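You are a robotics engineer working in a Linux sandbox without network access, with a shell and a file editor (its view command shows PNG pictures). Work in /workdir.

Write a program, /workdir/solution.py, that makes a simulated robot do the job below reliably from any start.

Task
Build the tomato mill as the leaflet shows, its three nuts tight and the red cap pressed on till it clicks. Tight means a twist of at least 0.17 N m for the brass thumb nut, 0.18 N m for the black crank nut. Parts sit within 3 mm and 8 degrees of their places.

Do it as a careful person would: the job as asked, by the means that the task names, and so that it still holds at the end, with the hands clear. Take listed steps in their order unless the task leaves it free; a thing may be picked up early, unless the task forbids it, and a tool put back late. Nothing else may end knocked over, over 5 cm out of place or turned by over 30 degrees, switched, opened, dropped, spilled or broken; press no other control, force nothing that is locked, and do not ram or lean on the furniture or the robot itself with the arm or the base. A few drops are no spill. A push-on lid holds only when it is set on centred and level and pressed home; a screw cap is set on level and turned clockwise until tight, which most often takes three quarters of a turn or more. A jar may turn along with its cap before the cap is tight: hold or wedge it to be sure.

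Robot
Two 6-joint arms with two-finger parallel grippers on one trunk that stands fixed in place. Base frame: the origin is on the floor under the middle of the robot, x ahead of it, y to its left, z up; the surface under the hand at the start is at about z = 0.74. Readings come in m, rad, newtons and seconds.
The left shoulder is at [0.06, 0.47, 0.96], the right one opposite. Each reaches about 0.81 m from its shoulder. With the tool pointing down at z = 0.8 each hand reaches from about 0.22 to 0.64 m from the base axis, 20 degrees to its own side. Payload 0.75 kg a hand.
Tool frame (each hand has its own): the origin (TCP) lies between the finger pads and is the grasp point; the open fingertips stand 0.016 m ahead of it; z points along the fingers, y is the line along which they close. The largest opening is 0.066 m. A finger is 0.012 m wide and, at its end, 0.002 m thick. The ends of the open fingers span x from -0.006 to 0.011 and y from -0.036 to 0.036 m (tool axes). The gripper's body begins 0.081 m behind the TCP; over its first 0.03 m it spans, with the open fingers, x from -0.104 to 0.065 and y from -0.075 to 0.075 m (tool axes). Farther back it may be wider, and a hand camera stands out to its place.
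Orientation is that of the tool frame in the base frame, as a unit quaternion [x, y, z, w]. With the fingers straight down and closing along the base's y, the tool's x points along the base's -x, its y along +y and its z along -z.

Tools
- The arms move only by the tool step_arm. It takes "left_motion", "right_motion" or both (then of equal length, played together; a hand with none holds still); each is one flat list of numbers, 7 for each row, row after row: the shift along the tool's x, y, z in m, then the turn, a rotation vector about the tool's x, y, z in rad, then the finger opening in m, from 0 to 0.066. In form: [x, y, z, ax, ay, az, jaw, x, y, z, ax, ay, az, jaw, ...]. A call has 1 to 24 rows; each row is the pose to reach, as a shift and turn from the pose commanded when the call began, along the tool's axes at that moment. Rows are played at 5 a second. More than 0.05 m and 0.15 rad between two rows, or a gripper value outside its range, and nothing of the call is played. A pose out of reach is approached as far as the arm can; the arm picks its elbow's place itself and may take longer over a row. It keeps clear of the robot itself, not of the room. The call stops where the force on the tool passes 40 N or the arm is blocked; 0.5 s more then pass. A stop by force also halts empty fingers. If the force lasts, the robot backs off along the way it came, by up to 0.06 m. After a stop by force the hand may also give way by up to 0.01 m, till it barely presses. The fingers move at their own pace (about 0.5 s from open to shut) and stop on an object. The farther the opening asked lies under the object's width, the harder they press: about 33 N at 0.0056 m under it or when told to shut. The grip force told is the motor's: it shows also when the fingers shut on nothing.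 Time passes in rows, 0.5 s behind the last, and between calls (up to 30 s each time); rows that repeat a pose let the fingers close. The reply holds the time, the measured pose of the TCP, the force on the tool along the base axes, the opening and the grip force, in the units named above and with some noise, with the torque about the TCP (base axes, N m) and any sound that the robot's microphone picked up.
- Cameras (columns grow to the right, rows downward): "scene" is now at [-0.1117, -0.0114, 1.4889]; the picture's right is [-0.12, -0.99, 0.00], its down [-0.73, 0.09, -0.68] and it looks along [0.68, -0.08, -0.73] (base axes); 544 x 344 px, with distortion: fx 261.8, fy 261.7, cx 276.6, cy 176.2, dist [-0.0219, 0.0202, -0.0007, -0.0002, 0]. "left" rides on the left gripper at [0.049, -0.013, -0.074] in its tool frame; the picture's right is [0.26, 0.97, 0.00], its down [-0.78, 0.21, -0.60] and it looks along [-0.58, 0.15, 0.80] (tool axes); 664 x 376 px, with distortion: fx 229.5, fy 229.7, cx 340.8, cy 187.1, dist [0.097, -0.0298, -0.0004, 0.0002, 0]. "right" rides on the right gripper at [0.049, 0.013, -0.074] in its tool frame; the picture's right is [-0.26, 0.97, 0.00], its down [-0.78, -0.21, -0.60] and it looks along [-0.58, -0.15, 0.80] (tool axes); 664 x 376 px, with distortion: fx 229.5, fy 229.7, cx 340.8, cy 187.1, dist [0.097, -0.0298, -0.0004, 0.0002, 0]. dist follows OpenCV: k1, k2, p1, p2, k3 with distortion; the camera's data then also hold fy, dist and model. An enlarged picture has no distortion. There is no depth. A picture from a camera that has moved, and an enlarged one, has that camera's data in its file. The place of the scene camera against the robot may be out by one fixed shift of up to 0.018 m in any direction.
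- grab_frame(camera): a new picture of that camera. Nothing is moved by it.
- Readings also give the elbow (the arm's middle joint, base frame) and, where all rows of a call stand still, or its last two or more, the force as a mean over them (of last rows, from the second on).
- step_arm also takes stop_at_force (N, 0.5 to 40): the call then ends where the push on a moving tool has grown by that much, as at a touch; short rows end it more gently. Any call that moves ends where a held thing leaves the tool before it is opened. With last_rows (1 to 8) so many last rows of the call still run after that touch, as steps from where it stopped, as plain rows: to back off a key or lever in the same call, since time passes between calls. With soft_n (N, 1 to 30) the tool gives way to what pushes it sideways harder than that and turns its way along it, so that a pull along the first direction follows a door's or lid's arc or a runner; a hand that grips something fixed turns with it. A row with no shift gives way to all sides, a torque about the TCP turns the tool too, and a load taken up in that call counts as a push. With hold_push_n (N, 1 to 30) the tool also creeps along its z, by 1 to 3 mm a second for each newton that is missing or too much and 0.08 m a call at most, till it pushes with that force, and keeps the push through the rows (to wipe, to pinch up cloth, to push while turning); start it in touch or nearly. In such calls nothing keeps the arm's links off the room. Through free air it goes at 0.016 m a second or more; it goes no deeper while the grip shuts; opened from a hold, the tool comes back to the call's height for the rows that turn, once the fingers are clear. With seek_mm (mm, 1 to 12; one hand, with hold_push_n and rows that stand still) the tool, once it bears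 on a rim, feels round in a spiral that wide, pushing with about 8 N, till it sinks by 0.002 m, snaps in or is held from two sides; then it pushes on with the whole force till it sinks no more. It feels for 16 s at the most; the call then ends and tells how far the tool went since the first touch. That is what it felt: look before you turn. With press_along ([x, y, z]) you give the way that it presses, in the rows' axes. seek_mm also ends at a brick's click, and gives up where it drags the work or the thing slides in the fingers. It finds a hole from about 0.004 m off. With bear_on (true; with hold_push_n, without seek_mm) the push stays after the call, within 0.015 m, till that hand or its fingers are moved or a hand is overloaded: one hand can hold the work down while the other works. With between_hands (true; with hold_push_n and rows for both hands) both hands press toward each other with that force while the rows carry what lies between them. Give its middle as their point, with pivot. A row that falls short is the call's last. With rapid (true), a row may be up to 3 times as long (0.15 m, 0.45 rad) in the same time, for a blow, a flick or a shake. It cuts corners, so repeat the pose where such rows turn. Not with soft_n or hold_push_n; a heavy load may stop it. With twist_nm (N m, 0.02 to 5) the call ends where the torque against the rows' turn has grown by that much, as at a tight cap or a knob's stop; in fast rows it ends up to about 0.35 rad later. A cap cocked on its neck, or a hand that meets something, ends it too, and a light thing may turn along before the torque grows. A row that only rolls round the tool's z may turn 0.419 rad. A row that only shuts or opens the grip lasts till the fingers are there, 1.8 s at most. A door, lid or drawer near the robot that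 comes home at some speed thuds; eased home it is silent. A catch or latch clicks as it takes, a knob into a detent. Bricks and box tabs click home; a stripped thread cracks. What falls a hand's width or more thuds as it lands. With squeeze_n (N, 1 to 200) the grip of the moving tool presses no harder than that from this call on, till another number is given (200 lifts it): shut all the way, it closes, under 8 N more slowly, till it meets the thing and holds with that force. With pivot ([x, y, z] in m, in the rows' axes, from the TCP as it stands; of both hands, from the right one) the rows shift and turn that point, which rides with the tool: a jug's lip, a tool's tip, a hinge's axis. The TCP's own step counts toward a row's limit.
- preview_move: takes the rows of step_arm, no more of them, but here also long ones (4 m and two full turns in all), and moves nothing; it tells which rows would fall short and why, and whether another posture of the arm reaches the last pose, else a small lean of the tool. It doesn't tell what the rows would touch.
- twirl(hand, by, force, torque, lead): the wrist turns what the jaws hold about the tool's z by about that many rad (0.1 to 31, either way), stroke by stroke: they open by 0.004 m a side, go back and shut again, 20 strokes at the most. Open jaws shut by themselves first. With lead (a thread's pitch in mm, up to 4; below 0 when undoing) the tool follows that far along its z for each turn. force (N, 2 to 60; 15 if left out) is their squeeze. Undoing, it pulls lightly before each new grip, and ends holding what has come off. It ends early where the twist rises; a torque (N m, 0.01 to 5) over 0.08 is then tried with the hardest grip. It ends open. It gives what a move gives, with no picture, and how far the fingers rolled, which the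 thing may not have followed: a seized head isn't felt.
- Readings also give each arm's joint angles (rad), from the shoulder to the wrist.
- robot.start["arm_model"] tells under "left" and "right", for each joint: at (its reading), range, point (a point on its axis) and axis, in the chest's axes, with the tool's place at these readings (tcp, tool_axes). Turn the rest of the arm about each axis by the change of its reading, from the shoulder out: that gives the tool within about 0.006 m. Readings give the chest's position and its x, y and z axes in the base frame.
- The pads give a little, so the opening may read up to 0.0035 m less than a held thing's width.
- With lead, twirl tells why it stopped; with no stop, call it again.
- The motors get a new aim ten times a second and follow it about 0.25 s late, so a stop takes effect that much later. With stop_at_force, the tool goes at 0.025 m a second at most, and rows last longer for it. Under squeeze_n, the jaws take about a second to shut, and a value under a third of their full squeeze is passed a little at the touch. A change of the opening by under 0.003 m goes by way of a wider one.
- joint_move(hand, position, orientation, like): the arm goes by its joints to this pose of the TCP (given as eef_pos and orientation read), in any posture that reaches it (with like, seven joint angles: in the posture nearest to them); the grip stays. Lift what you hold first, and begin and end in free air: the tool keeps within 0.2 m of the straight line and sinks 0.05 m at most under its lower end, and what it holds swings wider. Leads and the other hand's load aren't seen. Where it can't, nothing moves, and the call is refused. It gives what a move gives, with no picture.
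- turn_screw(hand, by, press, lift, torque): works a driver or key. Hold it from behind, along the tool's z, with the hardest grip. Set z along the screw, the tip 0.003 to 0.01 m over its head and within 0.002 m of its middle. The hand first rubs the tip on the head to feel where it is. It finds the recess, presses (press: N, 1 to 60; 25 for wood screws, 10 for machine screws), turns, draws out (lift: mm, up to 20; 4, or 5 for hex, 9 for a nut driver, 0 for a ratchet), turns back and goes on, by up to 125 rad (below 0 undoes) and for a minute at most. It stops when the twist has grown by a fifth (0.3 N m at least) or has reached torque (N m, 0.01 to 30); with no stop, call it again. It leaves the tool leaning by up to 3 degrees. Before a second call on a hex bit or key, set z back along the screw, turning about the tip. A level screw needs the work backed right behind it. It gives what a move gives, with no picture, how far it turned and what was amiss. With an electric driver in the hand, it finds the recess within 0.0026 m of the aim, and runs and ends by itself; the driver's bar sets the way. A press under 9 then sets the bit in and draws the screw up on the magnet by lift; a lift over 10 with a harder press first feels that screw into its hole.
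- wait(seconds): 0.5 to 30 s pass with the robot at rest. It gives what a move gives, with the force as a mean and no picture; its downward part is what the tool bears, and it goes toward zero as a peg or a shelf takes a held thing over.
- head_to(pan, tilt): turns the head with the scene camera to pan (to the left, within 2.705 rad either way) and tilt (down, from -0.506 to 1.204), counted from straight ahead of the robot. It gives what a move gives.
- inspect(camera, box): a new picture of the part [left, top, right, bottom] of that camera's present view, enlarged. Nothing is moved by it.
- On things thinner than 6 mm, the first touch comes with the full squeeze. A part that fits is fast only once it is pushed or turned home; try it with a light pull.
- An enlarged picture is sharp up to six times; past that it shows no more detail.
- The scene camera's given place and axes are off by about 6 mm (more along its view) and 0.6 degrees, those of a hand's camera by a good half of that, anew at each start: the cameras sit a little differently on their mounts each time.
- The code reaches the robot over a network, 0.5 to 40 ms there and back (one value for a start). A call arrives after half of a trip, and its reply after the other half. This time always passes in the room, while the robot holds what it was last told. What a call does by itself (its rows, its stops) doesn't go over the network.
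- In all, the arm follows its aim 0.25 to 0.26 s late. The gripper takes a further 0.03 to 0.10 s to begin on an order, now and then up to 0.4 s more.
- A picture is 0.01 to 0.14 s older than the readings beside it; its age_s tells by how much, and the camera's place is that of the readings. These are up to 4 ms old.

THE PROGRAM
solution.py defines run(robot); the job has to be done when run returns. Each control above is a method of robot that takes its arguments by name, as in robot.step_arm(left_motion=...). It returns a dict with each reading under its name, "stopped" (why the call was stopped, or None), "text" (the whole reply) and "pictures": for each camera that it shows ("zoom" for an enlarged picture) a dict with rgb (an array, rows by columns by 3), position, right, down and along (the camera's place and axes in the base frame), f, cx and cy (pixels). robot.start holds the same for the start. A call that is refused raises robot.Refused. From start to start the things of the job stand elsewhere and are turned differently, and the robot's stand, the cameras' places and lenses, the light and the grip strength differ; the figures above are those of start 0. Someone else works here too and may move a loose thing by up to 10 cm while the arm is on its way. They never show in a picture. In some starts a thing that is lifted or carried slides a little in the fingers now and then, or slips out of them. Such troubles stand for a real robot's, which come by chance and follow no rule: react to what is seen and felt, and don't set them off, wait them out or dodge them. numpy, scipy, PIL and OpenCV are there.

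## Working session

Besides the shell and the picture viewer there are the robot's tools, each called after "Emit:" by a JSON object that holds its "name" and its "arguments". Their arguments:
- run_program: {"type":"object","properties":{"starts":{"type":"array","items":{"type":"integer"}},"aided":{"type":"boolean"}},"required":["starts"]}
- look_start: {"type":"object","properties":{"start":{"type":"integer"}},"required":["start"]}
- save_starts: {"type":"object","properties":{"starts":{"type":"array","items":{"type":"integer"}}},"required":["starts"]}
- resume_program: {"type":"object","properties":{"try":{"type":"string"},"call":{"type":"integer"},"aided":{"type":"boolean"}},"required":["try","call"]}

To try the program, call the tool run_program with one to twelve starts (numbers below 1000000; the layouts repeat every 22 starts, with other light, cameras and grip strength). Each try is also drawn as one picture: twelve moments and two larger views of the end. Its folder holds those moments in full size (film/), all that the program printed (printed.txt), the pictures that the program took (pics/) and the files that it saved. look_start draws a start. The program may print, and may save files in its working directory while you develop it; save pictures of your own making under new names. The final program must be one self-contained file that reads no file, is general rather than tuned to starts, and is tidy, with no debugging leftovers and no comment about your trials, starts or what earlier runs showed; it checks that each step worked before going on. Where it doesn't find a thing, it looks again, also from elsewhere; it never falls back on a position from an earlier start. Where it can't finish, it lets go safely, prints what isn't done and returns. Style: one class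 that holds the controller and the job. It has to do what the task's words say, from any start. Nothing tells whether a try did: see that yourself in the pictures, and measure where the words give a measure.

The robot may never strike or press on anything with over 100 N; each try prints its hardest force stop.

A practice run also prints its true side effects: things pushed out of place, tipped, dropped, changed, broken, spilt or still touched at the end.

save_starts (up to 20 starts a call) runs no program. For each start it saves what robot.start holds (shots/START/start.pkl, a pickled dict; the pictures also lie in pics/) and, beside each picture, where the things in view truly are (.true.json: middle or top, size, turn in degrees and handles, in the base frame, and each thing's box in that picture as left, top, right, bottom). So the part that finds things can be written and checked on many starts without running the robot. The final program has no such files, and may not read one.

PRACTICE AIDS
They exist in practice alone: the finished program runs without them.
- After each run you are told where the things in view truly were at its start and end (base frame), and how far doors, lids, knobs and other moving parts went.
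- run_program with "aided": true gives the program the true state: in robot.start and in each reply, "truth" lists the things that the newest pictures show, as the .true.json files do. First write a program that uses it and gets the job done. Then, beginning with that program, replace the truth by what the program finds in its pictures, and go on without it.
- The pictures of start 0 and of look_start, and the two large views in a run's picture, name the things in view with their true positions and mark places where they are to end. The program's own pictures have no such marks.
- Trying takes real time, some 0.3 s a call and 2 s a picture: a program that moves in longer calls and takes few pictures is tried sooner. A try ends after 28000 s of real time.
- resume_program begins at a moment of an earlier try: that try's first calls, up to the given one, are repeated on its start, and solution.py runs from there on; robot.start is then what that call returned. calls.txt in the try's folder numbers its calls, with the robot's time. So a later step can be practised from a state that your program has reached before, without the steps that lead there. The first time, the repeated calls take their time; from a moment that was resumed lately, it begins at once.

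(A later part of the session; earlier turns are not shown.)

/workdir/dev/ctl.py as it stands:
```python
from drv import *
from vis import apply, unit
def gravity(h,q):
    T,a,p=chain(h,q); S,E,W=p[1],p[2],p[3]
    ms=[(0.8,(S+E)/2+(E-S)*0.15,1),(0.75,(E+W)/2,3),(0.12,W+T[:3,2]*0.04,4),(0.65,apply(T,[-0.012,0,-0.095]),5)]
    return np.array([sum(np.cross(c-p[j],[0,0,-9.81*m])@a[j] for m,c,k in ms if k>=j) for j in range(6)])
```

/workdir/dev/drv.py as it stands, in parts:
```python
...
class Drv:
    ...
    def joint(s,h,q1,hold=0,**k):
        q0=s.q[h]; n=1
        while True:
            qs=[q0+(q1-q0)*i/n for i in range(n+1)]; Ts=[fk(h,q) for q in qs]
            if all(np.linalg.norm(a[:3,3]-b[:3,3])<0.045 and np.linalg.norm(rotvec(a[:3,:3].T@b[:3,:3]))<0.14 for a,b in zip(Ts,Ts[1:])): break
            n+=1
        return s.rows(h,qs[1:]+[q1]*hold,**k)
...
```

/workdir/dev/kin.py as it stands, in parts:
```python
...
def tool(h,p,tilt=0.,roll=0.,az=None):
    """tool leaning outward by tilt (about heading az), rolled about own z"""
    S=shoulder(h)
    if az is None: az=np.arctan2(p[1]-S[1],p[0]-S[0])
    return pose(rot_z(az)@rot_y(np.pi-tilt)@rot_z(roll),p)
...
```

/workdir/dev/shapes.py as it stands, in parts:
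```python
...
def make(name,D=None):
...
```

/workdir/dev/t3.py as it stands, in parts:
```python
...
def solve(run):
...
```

View /workdir/v/a.png

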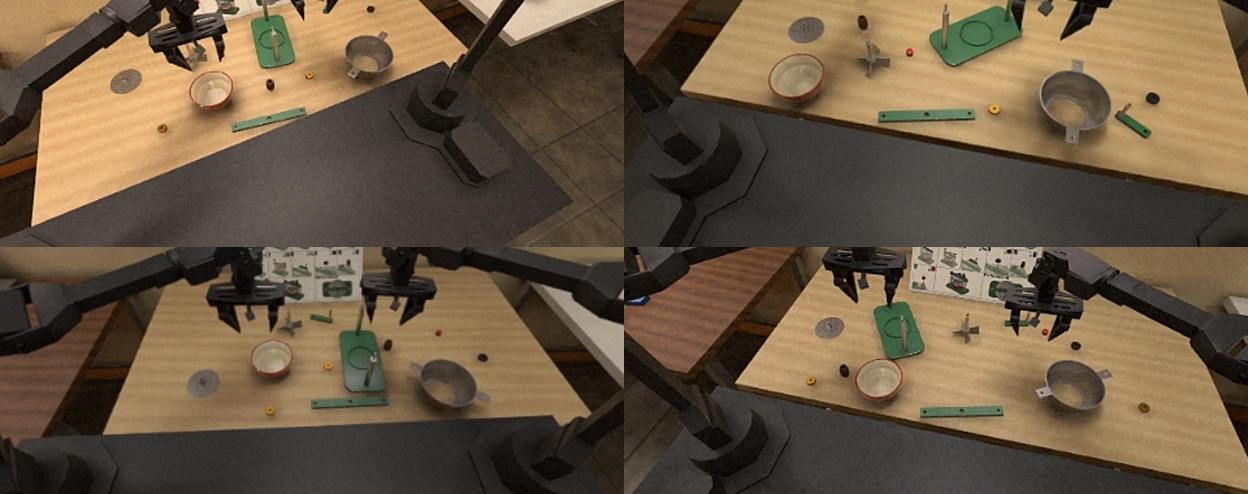

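```bash
mkdir -p /workdir/src; cd /workdir/src; cat > a_geometry.py <<'EOF'
"""Builds the tomato mill with two soft arms, guided by the head camera and the hand cameras.

All poses are 4 x 4 matrices in the base frame unless their name says otherwise. The head camera
finds the parts; every later picture refines one Kalman filter over the parts' poses and the
errors of the arms' readings. Each part is fetched by a planned grasp, measured in the fingers,
lowered into its seat and looked at again before the next step begins.
"""
from collections import namedtuple
from itertools import product
from types import SimpleNamespace

import cv2
import numpy as np
from scipy.spatial import ConvexHull
from scipy.spatial.transform import Rotation

MM = 0.001
TABLE = 0.74
X, Y, Z = np.eye(3)


# ---------------------------------------------------------------- poses

def rot_x(a):
    c, s = np.cos(a), np.sin(a)
    return np.array([[1.0, 0, 0], [0, c, -s], [0, s, c]])


def rot_y(a):
    c, s = np.cos(a), np.sin(a)
    return np.array([[c, 0, s], [0, 1.0, 0], [-s, 0, c]])


def rot_z(a):
    c, s = np.cos(a), np.sin(a)
    return np.array([[c, -s, 0], [s, c, 0], [0, 0, 1.0]])


def rot(vector):
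    return cv2.Rodrigues(np.array(vector, float))[0]


def rotvec(R):
    return Rotation.from_matrix(R).as_rotvec()


def pose(R=None, p=(0, 0, 0)):
    T = np.eye(4)
    if R is not None:
        T[:3, :3] = R
    T[:3, 3] = p
    return T


def shift(p):
    return pose(None, p)


def spin(a):
    return pose(rot_z(a))


def inv(T):
    return pose(T[:3, :3].T, -T[:3, :3].T @ T[:3, 3])


def apply(T, P):
    return np.asarray(P) @ T[:3, :3].T + T[:3, 3]


def norm(v):
    return np.linalg.norm(v, axis=-1)


def unit(v):
    return v / (norm(v)[..., None] + 1e-12)


def wrap(a, period=2 * np.pi):
    return (a + period / 2) % period - period / 2


def heading(v):
    return np.arctan2(v[1], v[0])


def angle(u, v):
    return np.arccos(np.clip(unit(u) @ unit(v), -1, 1))


def twist(A, B):
    """The shift of the origin and the turn that lead from pose A to pose B."""
    return np.r_[B[:3, 3] - A[:3, 3], rotvec(B[:3, :3] @ A[:3, :3].T)]


def nudged(T, x, pivot=None):
    """T shifted by x[:3] and turned by x[3:] about the pivot, which is its origin by default."""
    pivot = T[:3, 3] if pivot is None else pivot
    R = rot(x[3:])
    return pose(R, pivot + x[:3] - R @ pivot) @ T


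def lever(source, target):
    """Turns a small move about the point source into the same move about the point target."""
    A = np.eye(6)
    A[:3, 3:] = np.cross(np.eye(3), target - source).T
    return A


def spread(*sigmas):
    """A covariance from six deviations: three in mm, three in degrees."""
    return np.diag(np.r_[np.array(sigmas[:3]) * MM, np.radians(sigmas[3:])] ** 2)


# ---------------------------------------------------------------- the arms

SIDE = {'left': -1.0, 'right': 1.0}
UPPER_ARM, FOREARM, HAND = np.array([0.05955, 0, 0.3]), 0.3, 0.1997
STRAIGHT = heading(UPPER_ARM[::-2])
JOINT_LOW = np.array([-0.9, -1.6, STRAIGHT + 0.4, -2.2, 0.2, -2.95])
JOINT_HIGH = np.array([2.2, 1.2, 2.75, 2.2, 2.12, 2.95])
OPEN = 0.066


def shoulder(hand):
    return np.array([0.06, -0.47 * SIDE[hand], 0.96])


def chain(hand, q):
    """The tool's pose, and the axis and a point on the axis of each joint."""
    s, base = SIDE[hand], shoulder(hand)
    waist = rot_z(s * q[0])
    elbow = base + waist @ rot_y(q[1]) @ UPPER_ARM
    forearm = waist @ rot_y(q[1] + q[2])
    wrist = elbow + forearm[:, 2] * FOREARM
    rolled = forearm @ rot_z(s * q[3])
    R = rolled @ rot_y(q[4]) @ rot_z(s * q[5])
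    axes = np.array([s * Z, waist[:, 1], waist[:, 1], s * forearm[:, 2], rolled[:, 1], s * R[:, 2]])
    return pose(R, wrist + R[:, 2] * HAND), axes, np.array([base, base, elbow, wrist, wrist, wrist])


def forward(hand, q):
    return chain(hand, q)[0]


def jacobian(hand, q):
    T, axes, points = chain(hand, q)
    return np.vstack([np.cross(axes, T[:3, 3] - points).T, axes.T])


def inverse(hand, T):
    """The joint angles for a tool pose, with the elbow up; None if it lies out of reach."""
    s, upper = SIDE[hand], np.hypot(UPPER_ARM[0], UPPER_ARM[2])
    wrist = T[:3, 3] - T[:3, 2] * HAND - shoulder(hand)
    cosine = (wrist @ wrist - upper ** 2 - FOREARM ** 2) / (2 * upper * FOREARM)
    if abs(cosine) > 1:
        return None
    bend, waist = np.arccos(cosine), heading(wrist)
    lift = (np.arctan2(np.hypot(wrist[0], wrist[1]), wrist[2])
            - np.arctan2(FOREARM * np.sin(bend), upper + FOREARM * cosine))
    M = (rot_z(waist) @ rot_y(lift + bend)).T @ T[:3, :3]
    return np.array([s * waist, lift - STRAIGHT, bend + STRAIGHT, s * heading(M[:, 2]),
                     np.arccos(np.clip(M[2, 2], -1, 1)), s * np.arctan2(M[2, 1], -M[2, 0])])


def joint_loads(hand, q, force=np.zeros(3)):
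    """The torques on the joints from the arm's own weight and from a force on the tool."""
    T, axes, points = chain(hand, q)
    places = np.array([0.35 * points[1] + 0.65 * points[2], (points[2] + points[3]) / 2,
                       apply(T, [-0.01, 0, -0.105]), T[:3, 3]])
    forces = np.array([-7.8 * Z, -7.4 * Z, -7.6 * Z, force])
    borne = np.arange(6)[:, None] <= np.array([1, 3, 5, 5])
    moments = np.cross(places - points[:, None], forces)
    return np.einsum('jkx,jx,jk->j', moments, axes, borne)


def pointing(hand, p, tilt=0.0, roll=0.0, lean=0.0):
    """A tool pose at p that points down, tilted away from the shoulder and leaning to one side."""
    s = SIDE[hand]
    return pose(rot_z(heading(p - shoulder(hand))) @ rot_x(s * lean) @ rot_y(np.pi - tilt) @ rot_z(s * roll), p)


def camera_mount(hand):
    """The nominal pose of a hand's camera in its tool frame."""
    s = SIDE[hand]
    along = unit(np.array([-0.5770, -0.1528 * s, 0.8023]))
    down = unit(np.cross(along, [-0.2558 * s, 0.9667, 0]))
    return pose(np.c_[np.cross(down, along), down, along], [0.0485, 0.01285 * s, -0.0734])


EOF
cat > b_shapes.py <<'EOF'
# ---------------------------------------------------------------- shapes (built in mm, kept in m)

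Shape = namedtuple('Shape', 'curves flanks cones blocks', defaults=([], [], [], []))


def join(*pieces):
    return Shape(*(sum(field, []) for field in zip(*pieces)))


def curve(points, closed=False):
    P = np.array(points, float) * MM
    if closed:
        P = np.vstack([P, P[:1]])
    return Shape(curves=[(P, np.r_[0, np.cumsum(norm(np.diff(P, axis=0)))])])


def circle(r, z, x=0.0):
    a = np.linspace(0, 2 * np.pi, 96, endpoint=False)
    return curve(np.c_[x + r * np.cos(a), r * np.sin(a), np.full(96, z)], True)


def lathe(profile, x=0.0, rims=(), flanks=()):
    """A body of revolution; rims: corners that show as circles; flanks: stretches with an outline."""
    cones = [np.array([x, *a, *b]) * MM for a, b in zip(profile, profile[1:])]
    return join(Shape(cones=cones, flanks=[cones[i] for i in flanks]), *(circle(*profile[i], x) for i in rims))


def block(corners):
    planes = ConvexHull(np.array(corners, float) * MM).equations
    return Shape(blocks=[np.unique(planes.round(7), axis=0)])


def at_height(outline, z):
    return np.c_[outline, np.full(len(outline), z)]


def prism(outline, z0, z1, foot=False, uprights=False):
    low, top = at_height(outline, z0), at_height(outline, z1)
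    return join(block(np.vstack([low, top])), curve(top, True), *[curve(low, True)] * foot,
                *[curve(ends) for ends in zip(low, top)] * uprights)


def oblong(x0, x1, half):
    return np.array([(x1, half), (x0, half), (x0, -half), (x1, -half)], float)


def rounded(x0, x1, half, r):
    return np.array([corner + r * np.array([np.cos(a), np.sin(a)])
                     for i, corner in enumerate(oblong(x0 + r, x1 - r, half - r))
                     for a in np.linspace(0, np.pi / 2, 7) + i * np.pi / 2])


def post(x):
    return lathe([(7.4, 12.7), (7.4, 135), (3, 135), (3, 157), (2, 158), (0, 158)], x, (1, 4), (0, 2))


def tab(s):
    corners = np.array([(74, 11.9), (106.2, 11.9), (106.2, -11.9), (74, -11.9)]) * [s, 1]
    return join(block(np.vstack([at_height(corners, 63.5), at_height(corners, 66)])),
                curve(at_height(corners, 66)), circle(3.7, 66, 94 * s))


def blade(a):
    low = np.array([(12, 0, 0), (44.1, 0, 0)]) @ rot_z(a).T
    top = at_height(oblong(12, 44.1, 0.9), 20.9) @ rot_z(a + 0.368).T
    return join(block(np.vstack([low, top])), curve(top[[1, 0, 3, 2]]), curve([low[1], (top[0] + top[3]) / 2]))


def nut(r, top, height, knurl):
    return lathe([(0, knurl), (r, knurl), (r, height - 1), (top, height), (3.05, height), (0, height)],
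                 rims=(1, 3, 4), flanks=(1,))


def finger(s, opening):
    tip = np.array([(-1, 0.2, 16), (8.6, 0.2, 16), (8.6, 1.85, 16), (-1, 1.85, 16)])
    run = np.array([(-22.5, 6, -44), (20.8, 6, -44), (20.8, 27.8, -44), (-22.5, 27.8, -44)]) - tip
    bulge = np.array([(x, y, z) for x, z in ((21, -48), (28, -57), (30, -62), (29, -69), (20, -73)) for y in (0, 30)])
    body, bulge, edge = ((P + [0, opening / 2 / MM, 0]) * [1, s, 1] for P in (
        np.vstack([tip, tip + 1.4 * run]), bulge, np.vstack([tip[0] + 0.9 * run[0], tip[:3], tip[2] + 0.7 * run[2]])))
    return join(block(body), block(bulge), curve(edge))


def fingers(opening):
    return join(finger(1, opening), finger(-1, opening))


SHAPES = {
    'stand': join(prism(rounded(-114.7, 114.7, 59.5, 24.9), 0, 12.7), post(94), post(-94),
                  lathe([(43.6, 12.7), (41.9, 16.4), (41, 16.4), (37.9, 12.7)], rims=(0, 1, 2, 3))),
    'bowl': lathe([(0, 4), (32.1, 4), (48, 22), (57.6, 52), (61, 52), (52, 22), (33, 0)], rims=(1, 3, 4)),
    'hopper': join(tab(1), tab(-1),
                   lathe([(41.9, 0), (41.9, 2.75), (48.1, 2.75), (48.1, 10), (70.5, 66), (73.8, 66), (50.6, 10),
                          (50.6, 0), (41.9, 0)], rims=(1, 2, 4, 5), flanks=(5,))),
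    'sieve': lathe([(47, 0), (47, 2), (8, 2), (8, 20), (3.8, 20), (0, 20)], rims=(1, 2, 3, 4), flanks=(2,)),
    'rotor': join(lathe([(0, 19), (12.6, 19), (12.6, 24), (5.4, 24), (5.4, 71.9), (0, 71.9)], 0, (2, 4), (1, 3)),
                  prism(oblong(-3.4, 3.4, 3.4), 71.9, 79.8, uprights=True),
                  lathe([(3, 79.8), (3, 91), (2, 92), (0, 92)], rims=(2,), flanks=(0,)),
                  *(blade(k * np.pi / 2) for k in range(4))),
    'bridge': join(prism(oblong(-106.1, 106.1, 12), 0, 9.6, foot=True, uprights=True),
                   circle(6.07, 9.6), circle(3.5, 9.6, 94), circle(3.5, 9.6, -94)),
    'crank': join(prism(rounded(-12, 68, 10.05, 7.6), 0, 8.8, foot=True),
                  curve(at_height(oblong(-3.8, 3.8, 3.8), 8.8), True),
                  lathe([(4.43, 8.8), (4.43, 45.6), (3.1, 45.6), (3.1, 53.9), (2.1, 54.9), (0, 54.9)],
                        58.3, (0, 1, 4), (0, 2))),
    'grip': lathe([(0, 0), (9.95, 0), (12.4, 9), (12.7, 18), (12.4, 27), (9.95, 36), (5.85, 36), (0, 36)],
                  rims=(1, 5, 6), flanks=(1, 2, 3, 4)),
    'brass': nut(12.43, 11.7, 13, 4.3),
    'black': nut(13.73, 13.5, 14, 4.5),
    'cap': lathe([(0, 0), (8.67, 0), (8.67, 12.85), (8, 14), (0, 14)], rims=(1, 2), flanks=(1,)),
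}


def edges(shape, eye, spacing):
    """Points and tangents of a shape's edges and outlines, for an eye in the shape's frame."""
    curves = list(shape.curves)
    for x, r0, z0, r1, z1 in shape.flanks:
        cosine = (r0 + (r1 - r0) * (eye[2] - z0) / (z1 - z0)) / (np.hypot(eye[0] - x, eye[1]) + 1e-9)
        if abs(cosine) < 0.97:
            for a in np.arctan2(eye[1], eye[0] - x) + np.arccos(cosine) * np.array([1, -1]):
                ends = np.array([[x + r * np.cos(a), r * np.sin(a), z] for r, z in ((r0, z0), (r1, z1))])
                curves.append((ends, np.array([0, np.hypot(r1 - r0, z1 - z0)])))
    points, tangents = [], []
    for P, run in curves:
        count = max(int(run[-1] / spacing), 8 if len(P) > 40 else 1)
        at = (np.arange(count) + 0.5) * run[-1] / count
        i = np.searchsorted(run, at) - 1
        tangents.append(unit(P[i + 1] - P[i]))
        points.append(P[i] + tangents[-1] * (at - run[i])[:, None])
    return np.vstack(points), np.vstack(tangents)


def hidden(shape, P, eye, slack):
    """Which of the points P the shape hides from the eye; a slack below 0 swells its blocks."""
    D = eye - P
    near = 0.8 * MM / norm(D)
    found = np.zeros(len(P), bool)
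    with np.errstate(divide='ignore', invalid='ignore'):
        for x, r0, z0, r1, z1 in shape.cones:
            px, py = P[:, 0] - x, P[:, 1]
            if z0 == z1:
                t = (z0 - P[:, 2]) / D[:, 2]
                r = np.hypot(px + t * D[:, 0], py + t * D[:, 1])
                found |= (t > near) & (t < 1) & (r > min(r0, r1)) & (r < max(r0, r1))
                continue
            slope = (r1 - r0) / (z1 - z0)
            r, dr = r0 - 0.05 * MM + slope * (P[:, 2] - z0), slope * D[:, 2]
            a = D[:, 0] ** 2 + D[:, 1] ** 2 - dr ** 2
            b = px * D[:, 0] + py * D[:, 1] - r * dr
            root = np.sqrt(b * b - a * (px * px + py * py - r * r))
            for t in ((-b - root) / a, (-b + root) / a):
                z = P[:, 2] + t * D[:, 2]
                found |= (t > near) & (t < 1) & (z > min(z0, z1)) & (z < max(z0, z1))
        for planes in shape.blocks:
            rate = D @ planes[:, :3].T
            t = -(P @ planes[:, :3].T + planes[:, 3] + slack) / rate
            enter, leave = np.where(rate < 0, t, 0).max(axis=1), np.where(rate >= 0, t, 1).min(axis=1)
            found |= np.maximum(enter, 0) < np.minimum(leave, 1)
    return found


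def distance(shape, P):
    """How far the points P, in the shape's frame, lie from its surface."""
    least = np.full(len(P), np.inf)
    for x, r0, z0, r1, z1 in shape.cones:
        r, z, dr, dz = np.hypot(P[:, 0] - x, P[:, 1]) - r0, P[:, 2] - z0, r1 - r0, z1 - z0
        t = np.clip((r * dr + z * dz) / (dr * dr + dz * dz), 0, 1)
        least = np.minimum(least, np.hypot(r - t * dr, z - t * dz))
    for planes in shape.blocks:
        least = np.minimum(least, (P @ planes[:, :3].T + planes[:, 3]).max(axis=1))
    return least


EOF
cat > c_vision.py <<'EOF'
# ---------------------------------------------------------------- pictures
# A body is a pair of a shape and its pose. Screens are bodies that only hide others.

def make_picture(rgb, f, centre, eye):
    """An undistorted picture; eye is the camera's pose in the frame that bodies are given in."""
    log = np.log(cv2.GaussianBlur(rgb.astype(np.float32), (0, 0), 0.8) + 14)
    grey = log.mean(axis=2, keepdims=True)
    return SimpleNamespace(rgb=rgb, f=f, centre=np.array(centre), eye=eye, size=np.array(rgb.shape[1::-1]),
                           image=grey + 2.0 * cv2.GaussianBlur(log - grey, (0, 0), 0.7), half=None, field=None)


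def halved(picture):
    if picture.half is None:
        picture.half = make_picture(cv2.pyrDown(picture.rgb), picture.f / 2, picture.centre / 2, None)
    picture.half.eye = picture.eye
    return picture.half


def project(picture, P):
    C = apply(inv(picture.eye), P)
    return picture.centre + picture.f * C[..., :2] / np.maximum(C[..., 2:], 1e-4), C[..., 2]


def on_plane(picture, uv, z):
    """Where the rays through the pixels uv meet the level plane at height z."""
    ray = ((np.asarray(uv) - picture.centre) / picture.f) @ picture.eye[:3, :2].T + picture.eye[:3, 2]
    return picture.eye[:3, 3] + ray * (z - picture.eye[2, 3]) / np.minimum(ray[..., 2:], -1e-3)


def outline(picture, bodies, screens=(), pixels=5.0, margin=3):
    """The bodies' visible edge points: in space, in the picture, and their normals there."""
    eye, found = picture.eye[:3, 3], []
    for shape, T in bodies:
        local = apply(inv(T), eye)
        depth = max(0.05, min(norm(P[0] - local) for P, _ in shape.curves))
        P, tangent = edges(shape, local, pixels * depth / picture.f)
        found.append((apply(T, P), tangent @ T[:3, :3].T))
    P, tangent = (np.vstack(x) for x in zip(*found))
    uv, depth = project(picture, P)
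    along = (project(picture, P + 1e-4 * tangent)[0] - uv) * depth[:, None] / (1e-4 * picture.f)
    keep = (depth > 0.02) & np.all((uv > margin) & (uv < picture.size - 1 - margin), axis=1) & (norm(along) > 0.25)
    for group, slack in ((bodies, 0.2 * MM), (screens, -1.0 * MM)):
        for shape, T in group:
            if keep.any():
                keep[keep] = ~hidden(shape, apply(inv(T), P[keep]), apply(inv(T), eye), slack)
    return P[keep], uv[keep], unit(along[keep])[:, ::-1] * [1, -1]


def steps_across(picture, uv, normal, reach=7):
    """Strength and sub-pixel offset of the picture's edges along each normal."""
    s = np.arange(-reach - 2, reach + 3)
    line, side = uv[:, None] + s[:, None] * normal[:, None], (normal[:, ::-1] * [1, -1])[:, None]
    profile = sum(cv2.remap(picture.image, (line + k * side).astype(np.float32), None, cv2.INTER_LINEAR,
                            borderMode=cv2.BORDER_REPLICATE) for k in (-1.5, 0, 1.5)) / 3
    slope = norm(profile[:, 2:] - profile[:, :-2])
    a, b, c = slope[:, :-2], slope[:, 1:-1], slope[:, 2:]
    peak, strength = (b > a) & (b >= c), np.maximum(b - 0.035, 0)
    offset = s[2:-2] + np.where(peak, 0.5 * (a - c) / np.minimum(a - 2 * b + c, -1e-9), 0)
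    return np.where(peak, strength / (strength + 0.1), 0), offset


Fit = namedtuple('Fit', 'move information share count')


def fit(pictures, bodies, pivot, prior, screens=(), reaches=(6, 4, 3, 2), start=np.zeros(6)):
    """Moves the bodies as one, about the pivot, till their edges meet those of the pictures.

    prior is the covariance of the move. share tells how many of the count edge points were met."""
    move, stiffness = np.array(start, float), np.linalg.inv(prior)
    for reach in reaches:
        moved, terms = [(shape, nudged(T, move, pivot)) for shape, T in bodies], []
        scale = 2 ** max(0, int(np.ceil(np.log2(reach / 6))))
        for picture in pictures:
            for _ in range(scale.bit_length() - 1):
                picture = halved(picture)
            P, uv, normal = outline(picture, moved, screens)
            if len(P) >= 4:
                C = apply(inv(picture.eye), P)
                slope = np.c_[normal, -(normal * C[:, :2]).sum(1) / C[:, 2]] * (picture.f / C[:, 2:])
                slope = slope @ picture.eye[:3, :3].T
                terms.append((np.c_[slope, np.cross(P - pivot - move[:3], slope)], *steps_across(picture, uv, normal)))
        if not terms:
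            if scale > 1:
                continue
            return Fit(np.zeros(6), np.zeros((6, 6)), 0.0, 0)
        J, strength, offset = (np.vstack(x) for x in zip(*terms))
        step, each = np.zeros(6), np.arange(len(J))
        for width in reach / scale * np.array([1.0, 0.8, 0.6, 0.5, 0.5]):
            miss = offset - (J @ step)[:, None]
            score = strength * np.exp(-0.5 * (miss / width) ** 2)
            best = each, score.argmax(axis=1)
            weight = score[best] / (1 + (miss[best] / width) ** 2) / (4 * width ** 2)
            information = J.T @ (J * weight[:, None])
            step = np.linalg.solve(information + stiffness, J.T @ (weight * offset[best]) - stiffness @ move)
        move = np.r_[move[:3] + step[:3], rotvec(rot(step[3:]) @ rot(move[3:]))]
    return Fit(move, information, float(np.mean((np.abs(miss[best]) < 1.2) & (strength[best] > 0.2))), len(J))


def slide(picture, bodies, reach, screens=(), count=3):
    """The best scores and shifts, in pixels and within reach, of the bodies' outline over the picture."""
    uv, scale = outline(picture, bodies, margin=-reach)[1], 1
    while len(uv) and np.ptp(uv, axis=0).max() / scale > 130 and scale < 4:
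        picture, scale = halved(picture), 2 * scale
    reach = int(reach / scale) + 1
    _, uv, normal = outline(picture, bodies, screens, pixels=2.5, margin=-reach // 2)
    if len(uv) < 4:
        return []
    if picture.field is None:
        gx, gy = (cv2.Sobel(picture.image, cv2.CV_32F, i, 1 - i, scale=0.25) for i in (1, 0))
        xx, yy, xy = (gx * gx).sum(2), (gy * gy).sum(2), (gx * gy).sum(2)
        picture.field = cv2.GaussianBlur(np.dstack([xx - yy, 2 * xy]) / (xx + yy + 0.15 ** 2)[..., None], (0, 0), 1.0)
    cell, pad = np.round(uv).astype(int), 2 * reach + 2
    low = cell.min(axis=0)
    template = np.zeros((*(np.ptp(cell, axis=0) + 1)[::-1], 2), np.float32)
    np.add.at(template, (cell[:, 1] - low[1], cell[:, 0] - low[0]),
              np.c_[normal[:, 0] ** 2 - normal[:, 1] ** 2, 2 * normal[:, 0] * normal[:, 1]] / len(uv))
    u, v = low + pad - reach
    window = np.pad(picture.field, ((pad, pad), (pad, pad), (0, 0)))[
        v:v + template.shape[0] + 2 * reach, u:u + template.shape[1] + 2 * reach]
    score = cv2.matchTemplate(window, template, cv2.TM_CCORR)
    v, u = np.nonzero(score >= cv2.dilate(score, np.ones((5, 5), np.uint8)))
    return [(score[v[i], u[i]], (np.array([u[i], v[i]]) - reach) * scale) for i in np.argsort(-score[v, u])[:count]]


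def match(picture, bodies, pivot, prior, screens=(), count=3):
    """Like fit, but first searches the picture as far as the prior allows."""
    uv, depth = project(picture, pivot)
    gain = np.c_[np.eye(2), -(uv - picture.centre) / picture.f] @ picture.eye[:3, :3].T * picture.f / max(depth, 0.02)
    blur = gain @ prior[:3, :3] @ gain.T + np.eye(2)
    reach = min(3.0 * np.sqrt(np.linalg.eigvalsh(blur)[1]), 150)
    starts = [np.zeros(2)] + [by for _, by in slide(picture, bodies, int(reach), screens, count)] * bool(reach > 5)
    fits = [fit([picture], bodies, pivot, prior, screens, (10, 6, 4, 3, 2, 2),
                prior[:, :3] @ gain.T @ np.linalg.solve(blur, by)) for by in starts]
    return max(fits, key=lambda found: found.share - 0.003 * found.move @ np.linalg.solve(prior, found.move))


EOF
cat > /workdir/build.sh <<'EOF'
#!/bin/bash
cd /workdir; cat src/[a-y]_*.py > dev/mill.py; python -c "import sys; sys.path.insert(0,'dev'); import mill"
EOF
chmod +x /workdir/build.sh; /workdir/build.sh; cd /workdir; python - <<'EOF'
import sys; sys.path.insert(0,'dev')
import mill as m, kin, numpy as np
from ctl import gravity
q=np.array([.5,.2,1.3,.3,1.2,-.7])
for h in m.SIDE:
    print(abs(m.forward(h,q)-kin.fk(h,q)).max(), m.inverse(h,m.forward(h,q)), m.joint_loads(h,q).round(2), gravity(h,q).round(2))
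print(m.lever(np.zeros(3),m.X)@np.r_[0,0,0,0,0,1], m.STRAIGHT)
EOF
```

```text
0.0 [ 0.5  0.2  1.3  0.3  1.2 -0.7] [ 0.    6.11  3.74 -0.24  0.35 -0.  ] [ 0.    6.08  3.72 -0.24  0.34 -0.  ]
0.0 [ 0.5  0.2  1.3  0.3  1.2 -0.7] [ 0.    6.11  3.74 -0.24  0.35 -0.  ] [ 0.    6.08  3.72 -0.24  0.34 -0.  ]
[0. 1. 0. 0. 0. 1.] 0.19595283698821372
```

```bash
cd /workdir/src; cat > g_class.py <<'EOF'
# ---------------------------------------------------------------- the controller and the job

class MillBuilder:
    """Drives the arms, keeps the estimate of the scene, and builds the mill step by step."""

    def __init__(self, robot):
        self.robot = robot
        self.covariance = np.zeros((0, 0))
        self.head = SimpleNamespace(error=np.zeros(6), slot=self.new_slot(HEAD_DOUBT))
        self.arms = {hand: SimpleNamespace(
            q=None, aim=None, jaw=OPEN, opening=OPEN, force=None, held=None, mount=camera_mount(hand),
            error=np.zeros(len(ARM_DOUBT)), slot=self.new_slot(ARM_DOUBT), looked_from=np.zeros(6),
            drive=DRIVE.copy(), drive_doubt=np.array([np.diag(row ** 2) for row in DRIVE_DOUBT]))
            for hand in SIDE}
        self.parts = {name: SimpleNamespace(
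            name=name, kind=kind, shape=SHAPES[kind], pose=None, mounted=False, slot=self.new_slot(np.eye(6)))
            for name, kind in PARTS.items()}
        self.read(robot.start)
        for arm in self.arms.values():
            arm.aim = arm.q

    # ------------------------------------------------------------ the estimate

    def new_slot(self, doubt):
        first = len(self.covariance)
        self.covariance = np.pad(self.covariance, (0, len(doubt)))
        self.covariance[first:, first:] = doubt
        return slice(first, first + len(doubt))

    def forget(self, slot, doubt):
        self.covariance[slot], self.covariance[:, slot] = 0, 0
        self.covariance[slot, slot] = doubt

    def read(self, reply):
        """Takes in a reply's readings; the tool's pose is told more finely than the joint angles."""
        weights = np.array([6, 6, 6, 1, 1, 1.0])
        for hand, arm in self.arms.items():
            q = np.delete(np.array(reply[hand + '_joint angles']), 2)
            told = pose(Rotation.from_quat(reply[hand + '_orientation']).as_matrix(), reply[hand + '_eef_pos'])
            J = jacobian(hand, q) * weights[:, None]
            arm.q = q + np.linalg.solve(J.T @ J + np.eye(6), J.T @ (weights * twist(forward(hand, q), told)))
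            arm.opening, arm.force = reply[hand + '_opening'], np.array(reply[hand + '_contact_force'])
        return reply

    def loads(self, hand, q, push=np.zeros(3)):
        held = self.arms[hand].held
        return joint_loads(hand, q, -push - (KINDS[held.part.kind].weight * Z if held else 0))

    def tool(self, hand, q=None):
        """The true pose of the tool at the joint readings q, or as it stands."""
        arm = self.arms[hand]
        q = arm.q if q is None else q
        offsets, flex, base, tip, local = np.split(arm.error, ERROR_GROUPS)
        return nudged(shift(base) @ forward(hand, q + offsets + flex * self.loads(hand, q)) @ shift(tip), local)

    def joints(self, hand, T):
        """The joint readings at which the tool truly has the pose T; None if it cannot get there."""
        offsets, flex, base, tip, local = np.split(self.arms[hand].error, ERROR_GROUPS)
        true = inverse(hand, shift(-base) @ nudged(T, -local) @ shift(-tip))
        if true is None or true[2] < JOINT_LOW[2]:
            return None
        q = true - offsets - flex * self.loads(hand, true - offsets)
        q = true - offsets - flex * self.loads(hand, q)
        q[5] = wrap(q[5])
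        return q if np.all((q > JOINT_LOW) & (q < JOINT_HIGH)) else None

    def snap(self, camera, point=None, radius=None):
        """A picture, of the whole view or enlarged about a point of the room."""
        native = self.robot.start['pictures'][camera]
        size = np.array(native['rgb'].shape[1::-1])
        middle, half = size / 2, size / 2
        if point is not None:
            seen = apply(inv(self.head.pose if camera == 'scene' else self.tool(camera) @ self.arms[camera].mount),
                         point)
            depth = max(seen[2], 0.03)
            slope = np.clip(seen[:2] / depth, -1.4, 1.4)
            slope *= 1 + native['dist'][0] * (slope @ slope) + native['dist'][1] * (slope @ slope) ** 2
            half = size / size[1] * np.clip(native['f'] * radius / depth, size[1] / 12, size[1] / 2)
            middle = np.clip(native['f'] * slope + [native['cx'], native['cy']], half, size - half)
        box = [int(round(value)) for value in (*(middle - half), *(middle + half))]
        shot = self.robot.inspect(camera=camera, box=box)['pictures']['zoom']
        picture = make_picture(shot['rgb'], shot['f'], (shot['cx'], shot['cy']), None)
        picture.camera = camera
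        if camera == 'scene':
            axes = Rotation.from_matrix(np.c_[shot['right'], shot['down'], shot['along']]).as_matrix()
            self.head.pose = picture.told = pose(axes, shot['position'])
        else:
            picture.q, picture.opening = self.arms[camera].q, self.arms[camera].opening
        return self.placed(picture)

    def placed(self, picture):
        """Gives a picture its camera's pose and its screens as they are estimated now."""
        if picture.camera == 'scene':
            picture.eye, picture.screens = nudged(picture.told, self.head.error), []
        else:
            arm, picture.tool = self.arms[picture.camera], self.tool(picture.camera, picture.q)
            picture.eye = picture.tool @ arm.mount
            picture.screens = [(fingers(picture.opening), picture.tool)]
            if arm.held:
                picture.screens.append((arm.held.part.shape, picture.tool @ arm.held.pose))
        return picture

    def sensitivity(self, picture, pivot, part=None):
        """How each error of the estimate moves a part, about the pivot, against a picture's camera."""
        H = np.zeros((6, len(self.covariance)))
        if part:
            H[:, part.slot] = lever(part.pose[:3, 3], pivot)
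        if picture.camera == 'scene':
            H[:, self.head.slot] = -lever(picture.eye[:3, 3], pivot)
            return H
        arm, T = self.arms[picture.camera], picture.tool
        # What the model of the arm leaves unexplained holds only near the posture in which it was seen.
        local = slice(arm.slot.stop - 6, arm.slot.stop)
        kept = np.exp(-norm((picture.q - arm.looked_from) * POSTURE_SCALE))
        arm.looked_from = picture.q
        arm.error[-6:] *= kept
        self.covariance[local] *= kept
        self.covariance[:, local] *= kept
        self.covariance[local, local] += (1 - kept ** 2) * ARM_DOUBT[-6:, -6:]
        self.placed(picture)
        J = jacobian(picture.camera, picture.q + arm.error[:6])
        columns = np.c_[J, J * self.loads(picture.camera, picture.q), np.eye(6, 3), np.eye(6, 3) @ T[:3, :3], np.eye(6)]
        H[:, arm.slot] = -lever(T[:3, 3], pivot) @ columns
        return H

    def absorb(self, H, prior, found):
        """The Kalman update for a fit that was made with this prior."""
        gain = self.covariance @ H.T @ np.linalg.inv(prior)
        self.covariance -= gain @ (prior - np.linalg.inv(np.linalg.inv(prior) + found.information)) @ gain.T
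        self.covariance = (self.covariance + self.covariance.T) / 2
        change = gain @ found.move
        for owner in (self.head, *self.arms.values()):
            owner.error += change[owner.slot]
        for part in self.lying():
            part.pose = nudged(part.pose, change[part.slot])

    def lying(self):
        """The parts whose place is known and that no hand holds."""
        return [part for part in self.parts.values() if part.pose is not None]

    # ------------------------------------------------------------ moving

    def play(self, hand, path, push=np.zeros(3), learn=True, **options):
        """Leads a hand through a list of joint readings; each aim lies beyond by the sag and the friction."""
        arm = self.arms[hand]
        aims, last, way = [arm.aim], arm.q, np.zeros(6)
        for q in path:
            if q is not last:
                way, before = np.sign(q - last) * (np.abs(q - last) > 2e-4), last
            last, aim = q, q + (np.c_[self.loads(hand, q, push), np.ones(6), way] * arm.drive).sum(axis=1)
            step = twist(forward(hand, aims[-1]), forward(hand, aim))
            aims += list(np.linspace(aims[-1], aim, int(max(norm(step[:3]) / 0.046, norm(step[3:]) / 0.14)) + 2)[1:])
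        first = arm.q
        for i in range(1, len(aims), 24):
            back = inv(forward(hand, arm.aim))
            steps = [back @ forward(hand, aim) for aim in aims[i:i + 24]]
            rows = [float(value) for T in steps for value in (*T[:3, 3], *rotvec(T[:3, :3]), arm.jaw)]
            reply = self.read(self.robot.step_arm(**{hand + '_motion': rows}, **options))
            arm.aim = arm.q if reply['stopped'] else aims[i:i + 24][-1]
            if reply['stopped']:
                return reply
        if learn:
            self.learn_drive(hand, way, np.abs(arm.q - first) < 4e-4)
        return reply

    def learn_drive(self, hand, way, stuck):
        """Refines each moved joint's sag and friction from how far it came to rest short of its aim."""
        arm = self.arms[hand]
        terms = np.c_[self.loads(hand, arm.q), np.ones(6), way]
        lag = arm.aim - arm.q + way * stuck * 1.5e-3
        for j in np.flatnonzero(way):
            doubt = arm.drive_doubt[j] + DRIVE_DRIFT
            gain = doubt @ terms[j] / (terms[j] @ doubt @ terms[j] + 1e-3 ** 2)
            arm.drive[j] += gain * (lag[j] - terms[j] @ arm.drive[j])
            arm.drive_doubt[j] = doubt - np.outer(gain, terms[j] @ doubt)
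        arm.drive[:, 2] = np.clip(arm.drive[:, 2], 0, 0.025)

    def correction(self, hand, goal):
        """Joint readings nearer to a goal; small errors are left to the wrist, which sticks the least."""
        q = self.arms[hand].q
        J, miss = jacobian(hand, q) / FINE[:, None], twist(self.tool(hand), goal) / FINE
        options = []
        for large in product((0, 1), repeat=3):
            used = J * [*large, 1, 1, 1]
            step = np.linalg.solve(used.T @ used + 400 * np.eye(6), used.T @ miss)
            options.append((norm(miss - used @ step) ** 2 + 2.5 * sum(large), q + step))
        return min(options, key=lambda option: option[0])[1]

    def settle(self, hand, goal, slack=1.5):
        """Brings the tool to a nearby pose in free air, within slack times the finest steps it can make."""
        for _ in range(8):
            if np.all(np.abs(twist(self.tool(hand), goal)) < slack * FINE):
                return
            self.play(hand, [self.correction(hand, goal)] * 2)

    def in_steps(self, hand, corners, pace):
        """Joint readings along straight joint moves between corners, with the tool at most pace apart."""
        path = []
        for a, b in zip(corners, corners[1:]):
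            T = [forward(hand, q) for q in np.linspace(a, b, 4)]
            steps = np.array([twist(A, B) for A, B in zip(T, T[1:])])
            path += list(np.linspace(a, b, int(3 * max(norm(steps[:, :3]).max() / pace,
                                                       norm(steps[:, 3:]).max() / 0.13)) + 2)[1:])
        return path


EOF
cat > e_tables.py <<'EOF'
# ---------------------------------------------------------------- what is known beforehand

PARTS = {'stand': 'stand', 'bowl': 'bowl', 'hopper': 'hopper', 'sieve': 'sieve', 'rotor': 'rotor',
         'bridge': 'bridge', 'first brass nut': 'brass', 'second brass nut': 'brass', 'crank': 'crank',
         'black nut': 'black', 'grip': 'grip', 'cap': 'cap'}

# turn: the angle after which a part looks the same again, 0 for a round one; weight in N.
Kind = namedtuple('Kind', 'radius height middle turn weight colour')
KINDS = {
    'stand': Kind(0.122, 0.158, 0.0, np.pi, 0.0, 'green'),
    'bowl': Kind(0.061, 0.052, 0.0, 0.0, 2.0, 'red'),
    'hopper': Kind(0.107, 0.066, 0.0, np.pi, 2.0, 'grey'),
    'sieve': Kind(0.047, 0.020, 0.0, 0.0, 0.7, 'grey'),
    'rotor': Kind(0.045, 0.092, 0.0, np.pi / 2, 0.8, 'grey'),
    'bridge': Kind(0.107, 0.010, 0.0, np.pi, 1.0, 'green'),
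    'crank': Kind(0.041, 0.055, 0.028, 2 * np.pi, 0.5, 'green'),
    'grip': Kind(0.013, 0.036, 0.0, 0.0, 0.1, 'dark'),
    'brass': Kind(0.013, 0.013, 0.0, 0.0, 0.2, 'yellow'),
    'black': Kind(0.014, 0.014, 0.0, 0.0, 0.1, 'dark'),
    'cap': Kind(0.009, 0.014, 0.0, 0.0, 0.05, 'red'),
}

# An arm's errors: joint offsets, joint flex per N m, shifts of its base and its tip, and a local rest.
ERROR_GROUPS = (6, 12, 15, 18)
ARM_DOUBT = np.diag(np.r_[np.radians([2.5] * 6), np.radians([0, 0.15, 0.3, 0.6, 0.6, 0]), [2 * MM] * 6,
                          [1.0 * MM] * 3, np.radians([0.18] * 3)] ** 2)
POSTURE_SCALE = np.array([1.0, 1.0, 1.0, 0.7, 0.7, 0.4])
HEAD_DOUBT = spread(10, 10, 10, 0.7, 0.7, 0.7)

# How far beyond a joint's reading its aim must lie: per N m of load, at rest, and against the friction.
DRIVE = np.array([[-4, 0, 5], [-3, 0, 11], [-3, 0, 8], [-10, 0, 3], [-10, 0, 4], [-20, 0, 5]]) * 1e-3
DRIVE_DOUBT = np.array([[0, 1, 3], [1, 3, 4], [1.5, 3, 4], [8, 1, 3], [8, 2, 3], [0, 1, 3]]) * 1e-3
DRIVE_DRIFT = np.diag([0, 0.7e-3, 0.7e-3]) ** 2
FINE = np.array([0.3 * MM, 0.3 * MM, 0.6 * MM, 0.007, 0.007, 0.006])

# Where the right hand looks over the table from (the left one mirrors it): place, tilt, roll, lean.
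SURVEY = [((0.28, -0.40, 1.03), 0.35, -0.4, 0.3), ((0.50, -0.36, 1.06), 0.1, -1.9, 0.0),
          ((0.58, -0.20, 1.09), 0.5, -2.6, 0.0), ((0.40, -0.20, 1.04), -0.1, -0.6, -0.4),
          ((0.32, -0.06, 1.05), 0.05, 0.9, 0.0), ((0.48, 0.0, 1.08), 0.5, 2.3, 0.2),
          ((0.34, -0.24, 1.06), 0.1, 0.3, 0.3)]
PARKED = np.array([-0.05, -0.55, 2.1, 0.0, 1.55, 0.0])


EOF
/workdir/build.sh; cd /workdir
cat > solution.py <<'EOF'
import sys, pickle; sys.path.insert(0,'/workdir/dev')
from mill import *
np.set_printoptions(linewidth=200,suppress=True,precision=1)
def run(robot):
    m=MillBuilder(robot); out=open('out.txt','w'); pics=[]
    def P(*a): print(*a,file=out,flush=True)
    def go(h,q):
        path=m.in_steps(h,[m.arms[h].q,q],0.04); r=m.play(h,path+[path[-1]])
        if r['stopped']: print(r['stopped'])
    def keep(p): pics.append({k:v for k,v in vars(p).items() if k not in('image','screens')})
    for h in SIDE: go(h,PARKED)
    m.read(robot.head_to(pan=0.0,tilt=0.87))
    keep(m.snap('scene'))
    for y in (0.36,0.0,-0.38): keep(m.snap('scene',np.array([0.44,y,TABLE]),0.2))
    truth=robot.inspect(camera='scene',box=[0,0,544,344]).get('truth')
    for h in SIDE:
        for i,(p,t,r,l) in enumerate(SURVEY):
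            T=pointing(h,np.array(p)*[1,SIDE[h],1],t,r,l); q=m.joints(h,T)
            if q is None: P('no',i); continue
            go(h,q); P(h,i,'arrive',twist(m.tool(h),T)*1000)
            keep(m.snap(h))
            if i in (0,4,5):
                for d in ([0,0,0],[1.5,-1,-3],[-1,2,0]):
                    G=shift(np.array(d)*MM)@T; n=0; es=[]
                    while n<8 and not np.all(np.abs(twist(m.tool(h),G))<1.5*FINE):
                        m.play(h,[m.correction(h,G)]*2); n+=1; es.append(np.abs(twist(m.tool(h),G)/FINE).max())
                    P('   settle',n,np.array(es))
        go(h,PARKED); P(m.arms[h].drive.T*1000)
    pickle.dump(dict(pics=pics,truth=truth,start=robot.start),open('survey.pkl','wb'))
EOF
python - <<'EOF'
import sys; sys.path.insert(0,'dev')
from mill import *
for p,t,r,l in SURVEY: print(inverse('right',pointing('right',np.array(p),t,r,l)).round(2), inverse('left',pointing('left',np.array(p)*[1,-1,1],t,r,l)).round(2))
print(forward('right',PARKED))
EOF
```

```text
[-0.02 -0.62  2.29  0.41  1.24 -0.76] [-0.02 -0.62  2.29  0.41  1.24 -0.76]
[ 0.24  0.26  1.23 -0.    1.55 -1.9 ] [ 0.24  0.26  1.23 -0.    1.55 -1.9 ]
[ 0.48  0.51  0.81  0.    1.32 -2.6 ] [ 0.48  0.51  0.81  0.    1.32 -2.6 ]
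[ 0.84  0.36  1.2  -0.38  1.74 -0.45] [ 0.84  0.36  1.2  -0.38  1.74 -0.45]
[1.01 0.43 1.01 0.   1.66 0.9 ] [1.01 0.43 1.01 0.   1.66 0.9 ]Traceback (most recent call last):
  File "<stdin>", line 3, in <module>
AttributeError: 'NoneType' object has no attribute 'round'
```

```bash
cd /workdir; sed -i 's/((0.48, 0.0, 1.08), 0.5, 2.3, 0.2)/((0.46, -0.04, 1.07), 0.5, 2.3, 0.2)/; s/((0.32, -0.06, 1.05), 0.05, 0.9, 0.0)/((0.32, -0.08, 1.04), 0.05, 0.9, 0.0)/; s/((0.58, -0.20, 1.09), 0.5, -2.6, 0.0)/((0.56, -0.21, 1.08), 0.5, -2.6, 0.0)/' src/e_tables.py; ./build.sh; python - <<'EOF'
import sys; sys.path.insert(0,'dev')
from mill import *
for p,t,r,l in SURVEY: print(inverse('right',pointing('right',np.array(p),t,r,l)).round(2))
print(forward('right',PARKED))
EOF
```

```text
[-0.02 -0.62  2.29  0.41  1.24 -0.76]
[ 0.24  0.26  1.23 -0.    1.55 -1.9 ]
[ 0.48  0.4   1.04  0.    1.21 -2.6 ]
[ 0.84  0.36  1.2  -0.38  1.74 -0.45]
[ 0.98  0.35  1.16 -0.    1.58  0.9 ]
[0.75 0.5  0.91 0.22 1.24 2.26]
[ 0.52 -0.04  1.65  0.31  1.48  0.12]
[[-0.99788649  0.04997917  0.0415287   0.26194776]
 [ 0.04993594  0.99875026 -0.00207817 -0.48010581]
 [-0.04158066  0.         -0.99913515  1.05359454]
 [ 0.          0.          0.          1.        ]]
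```

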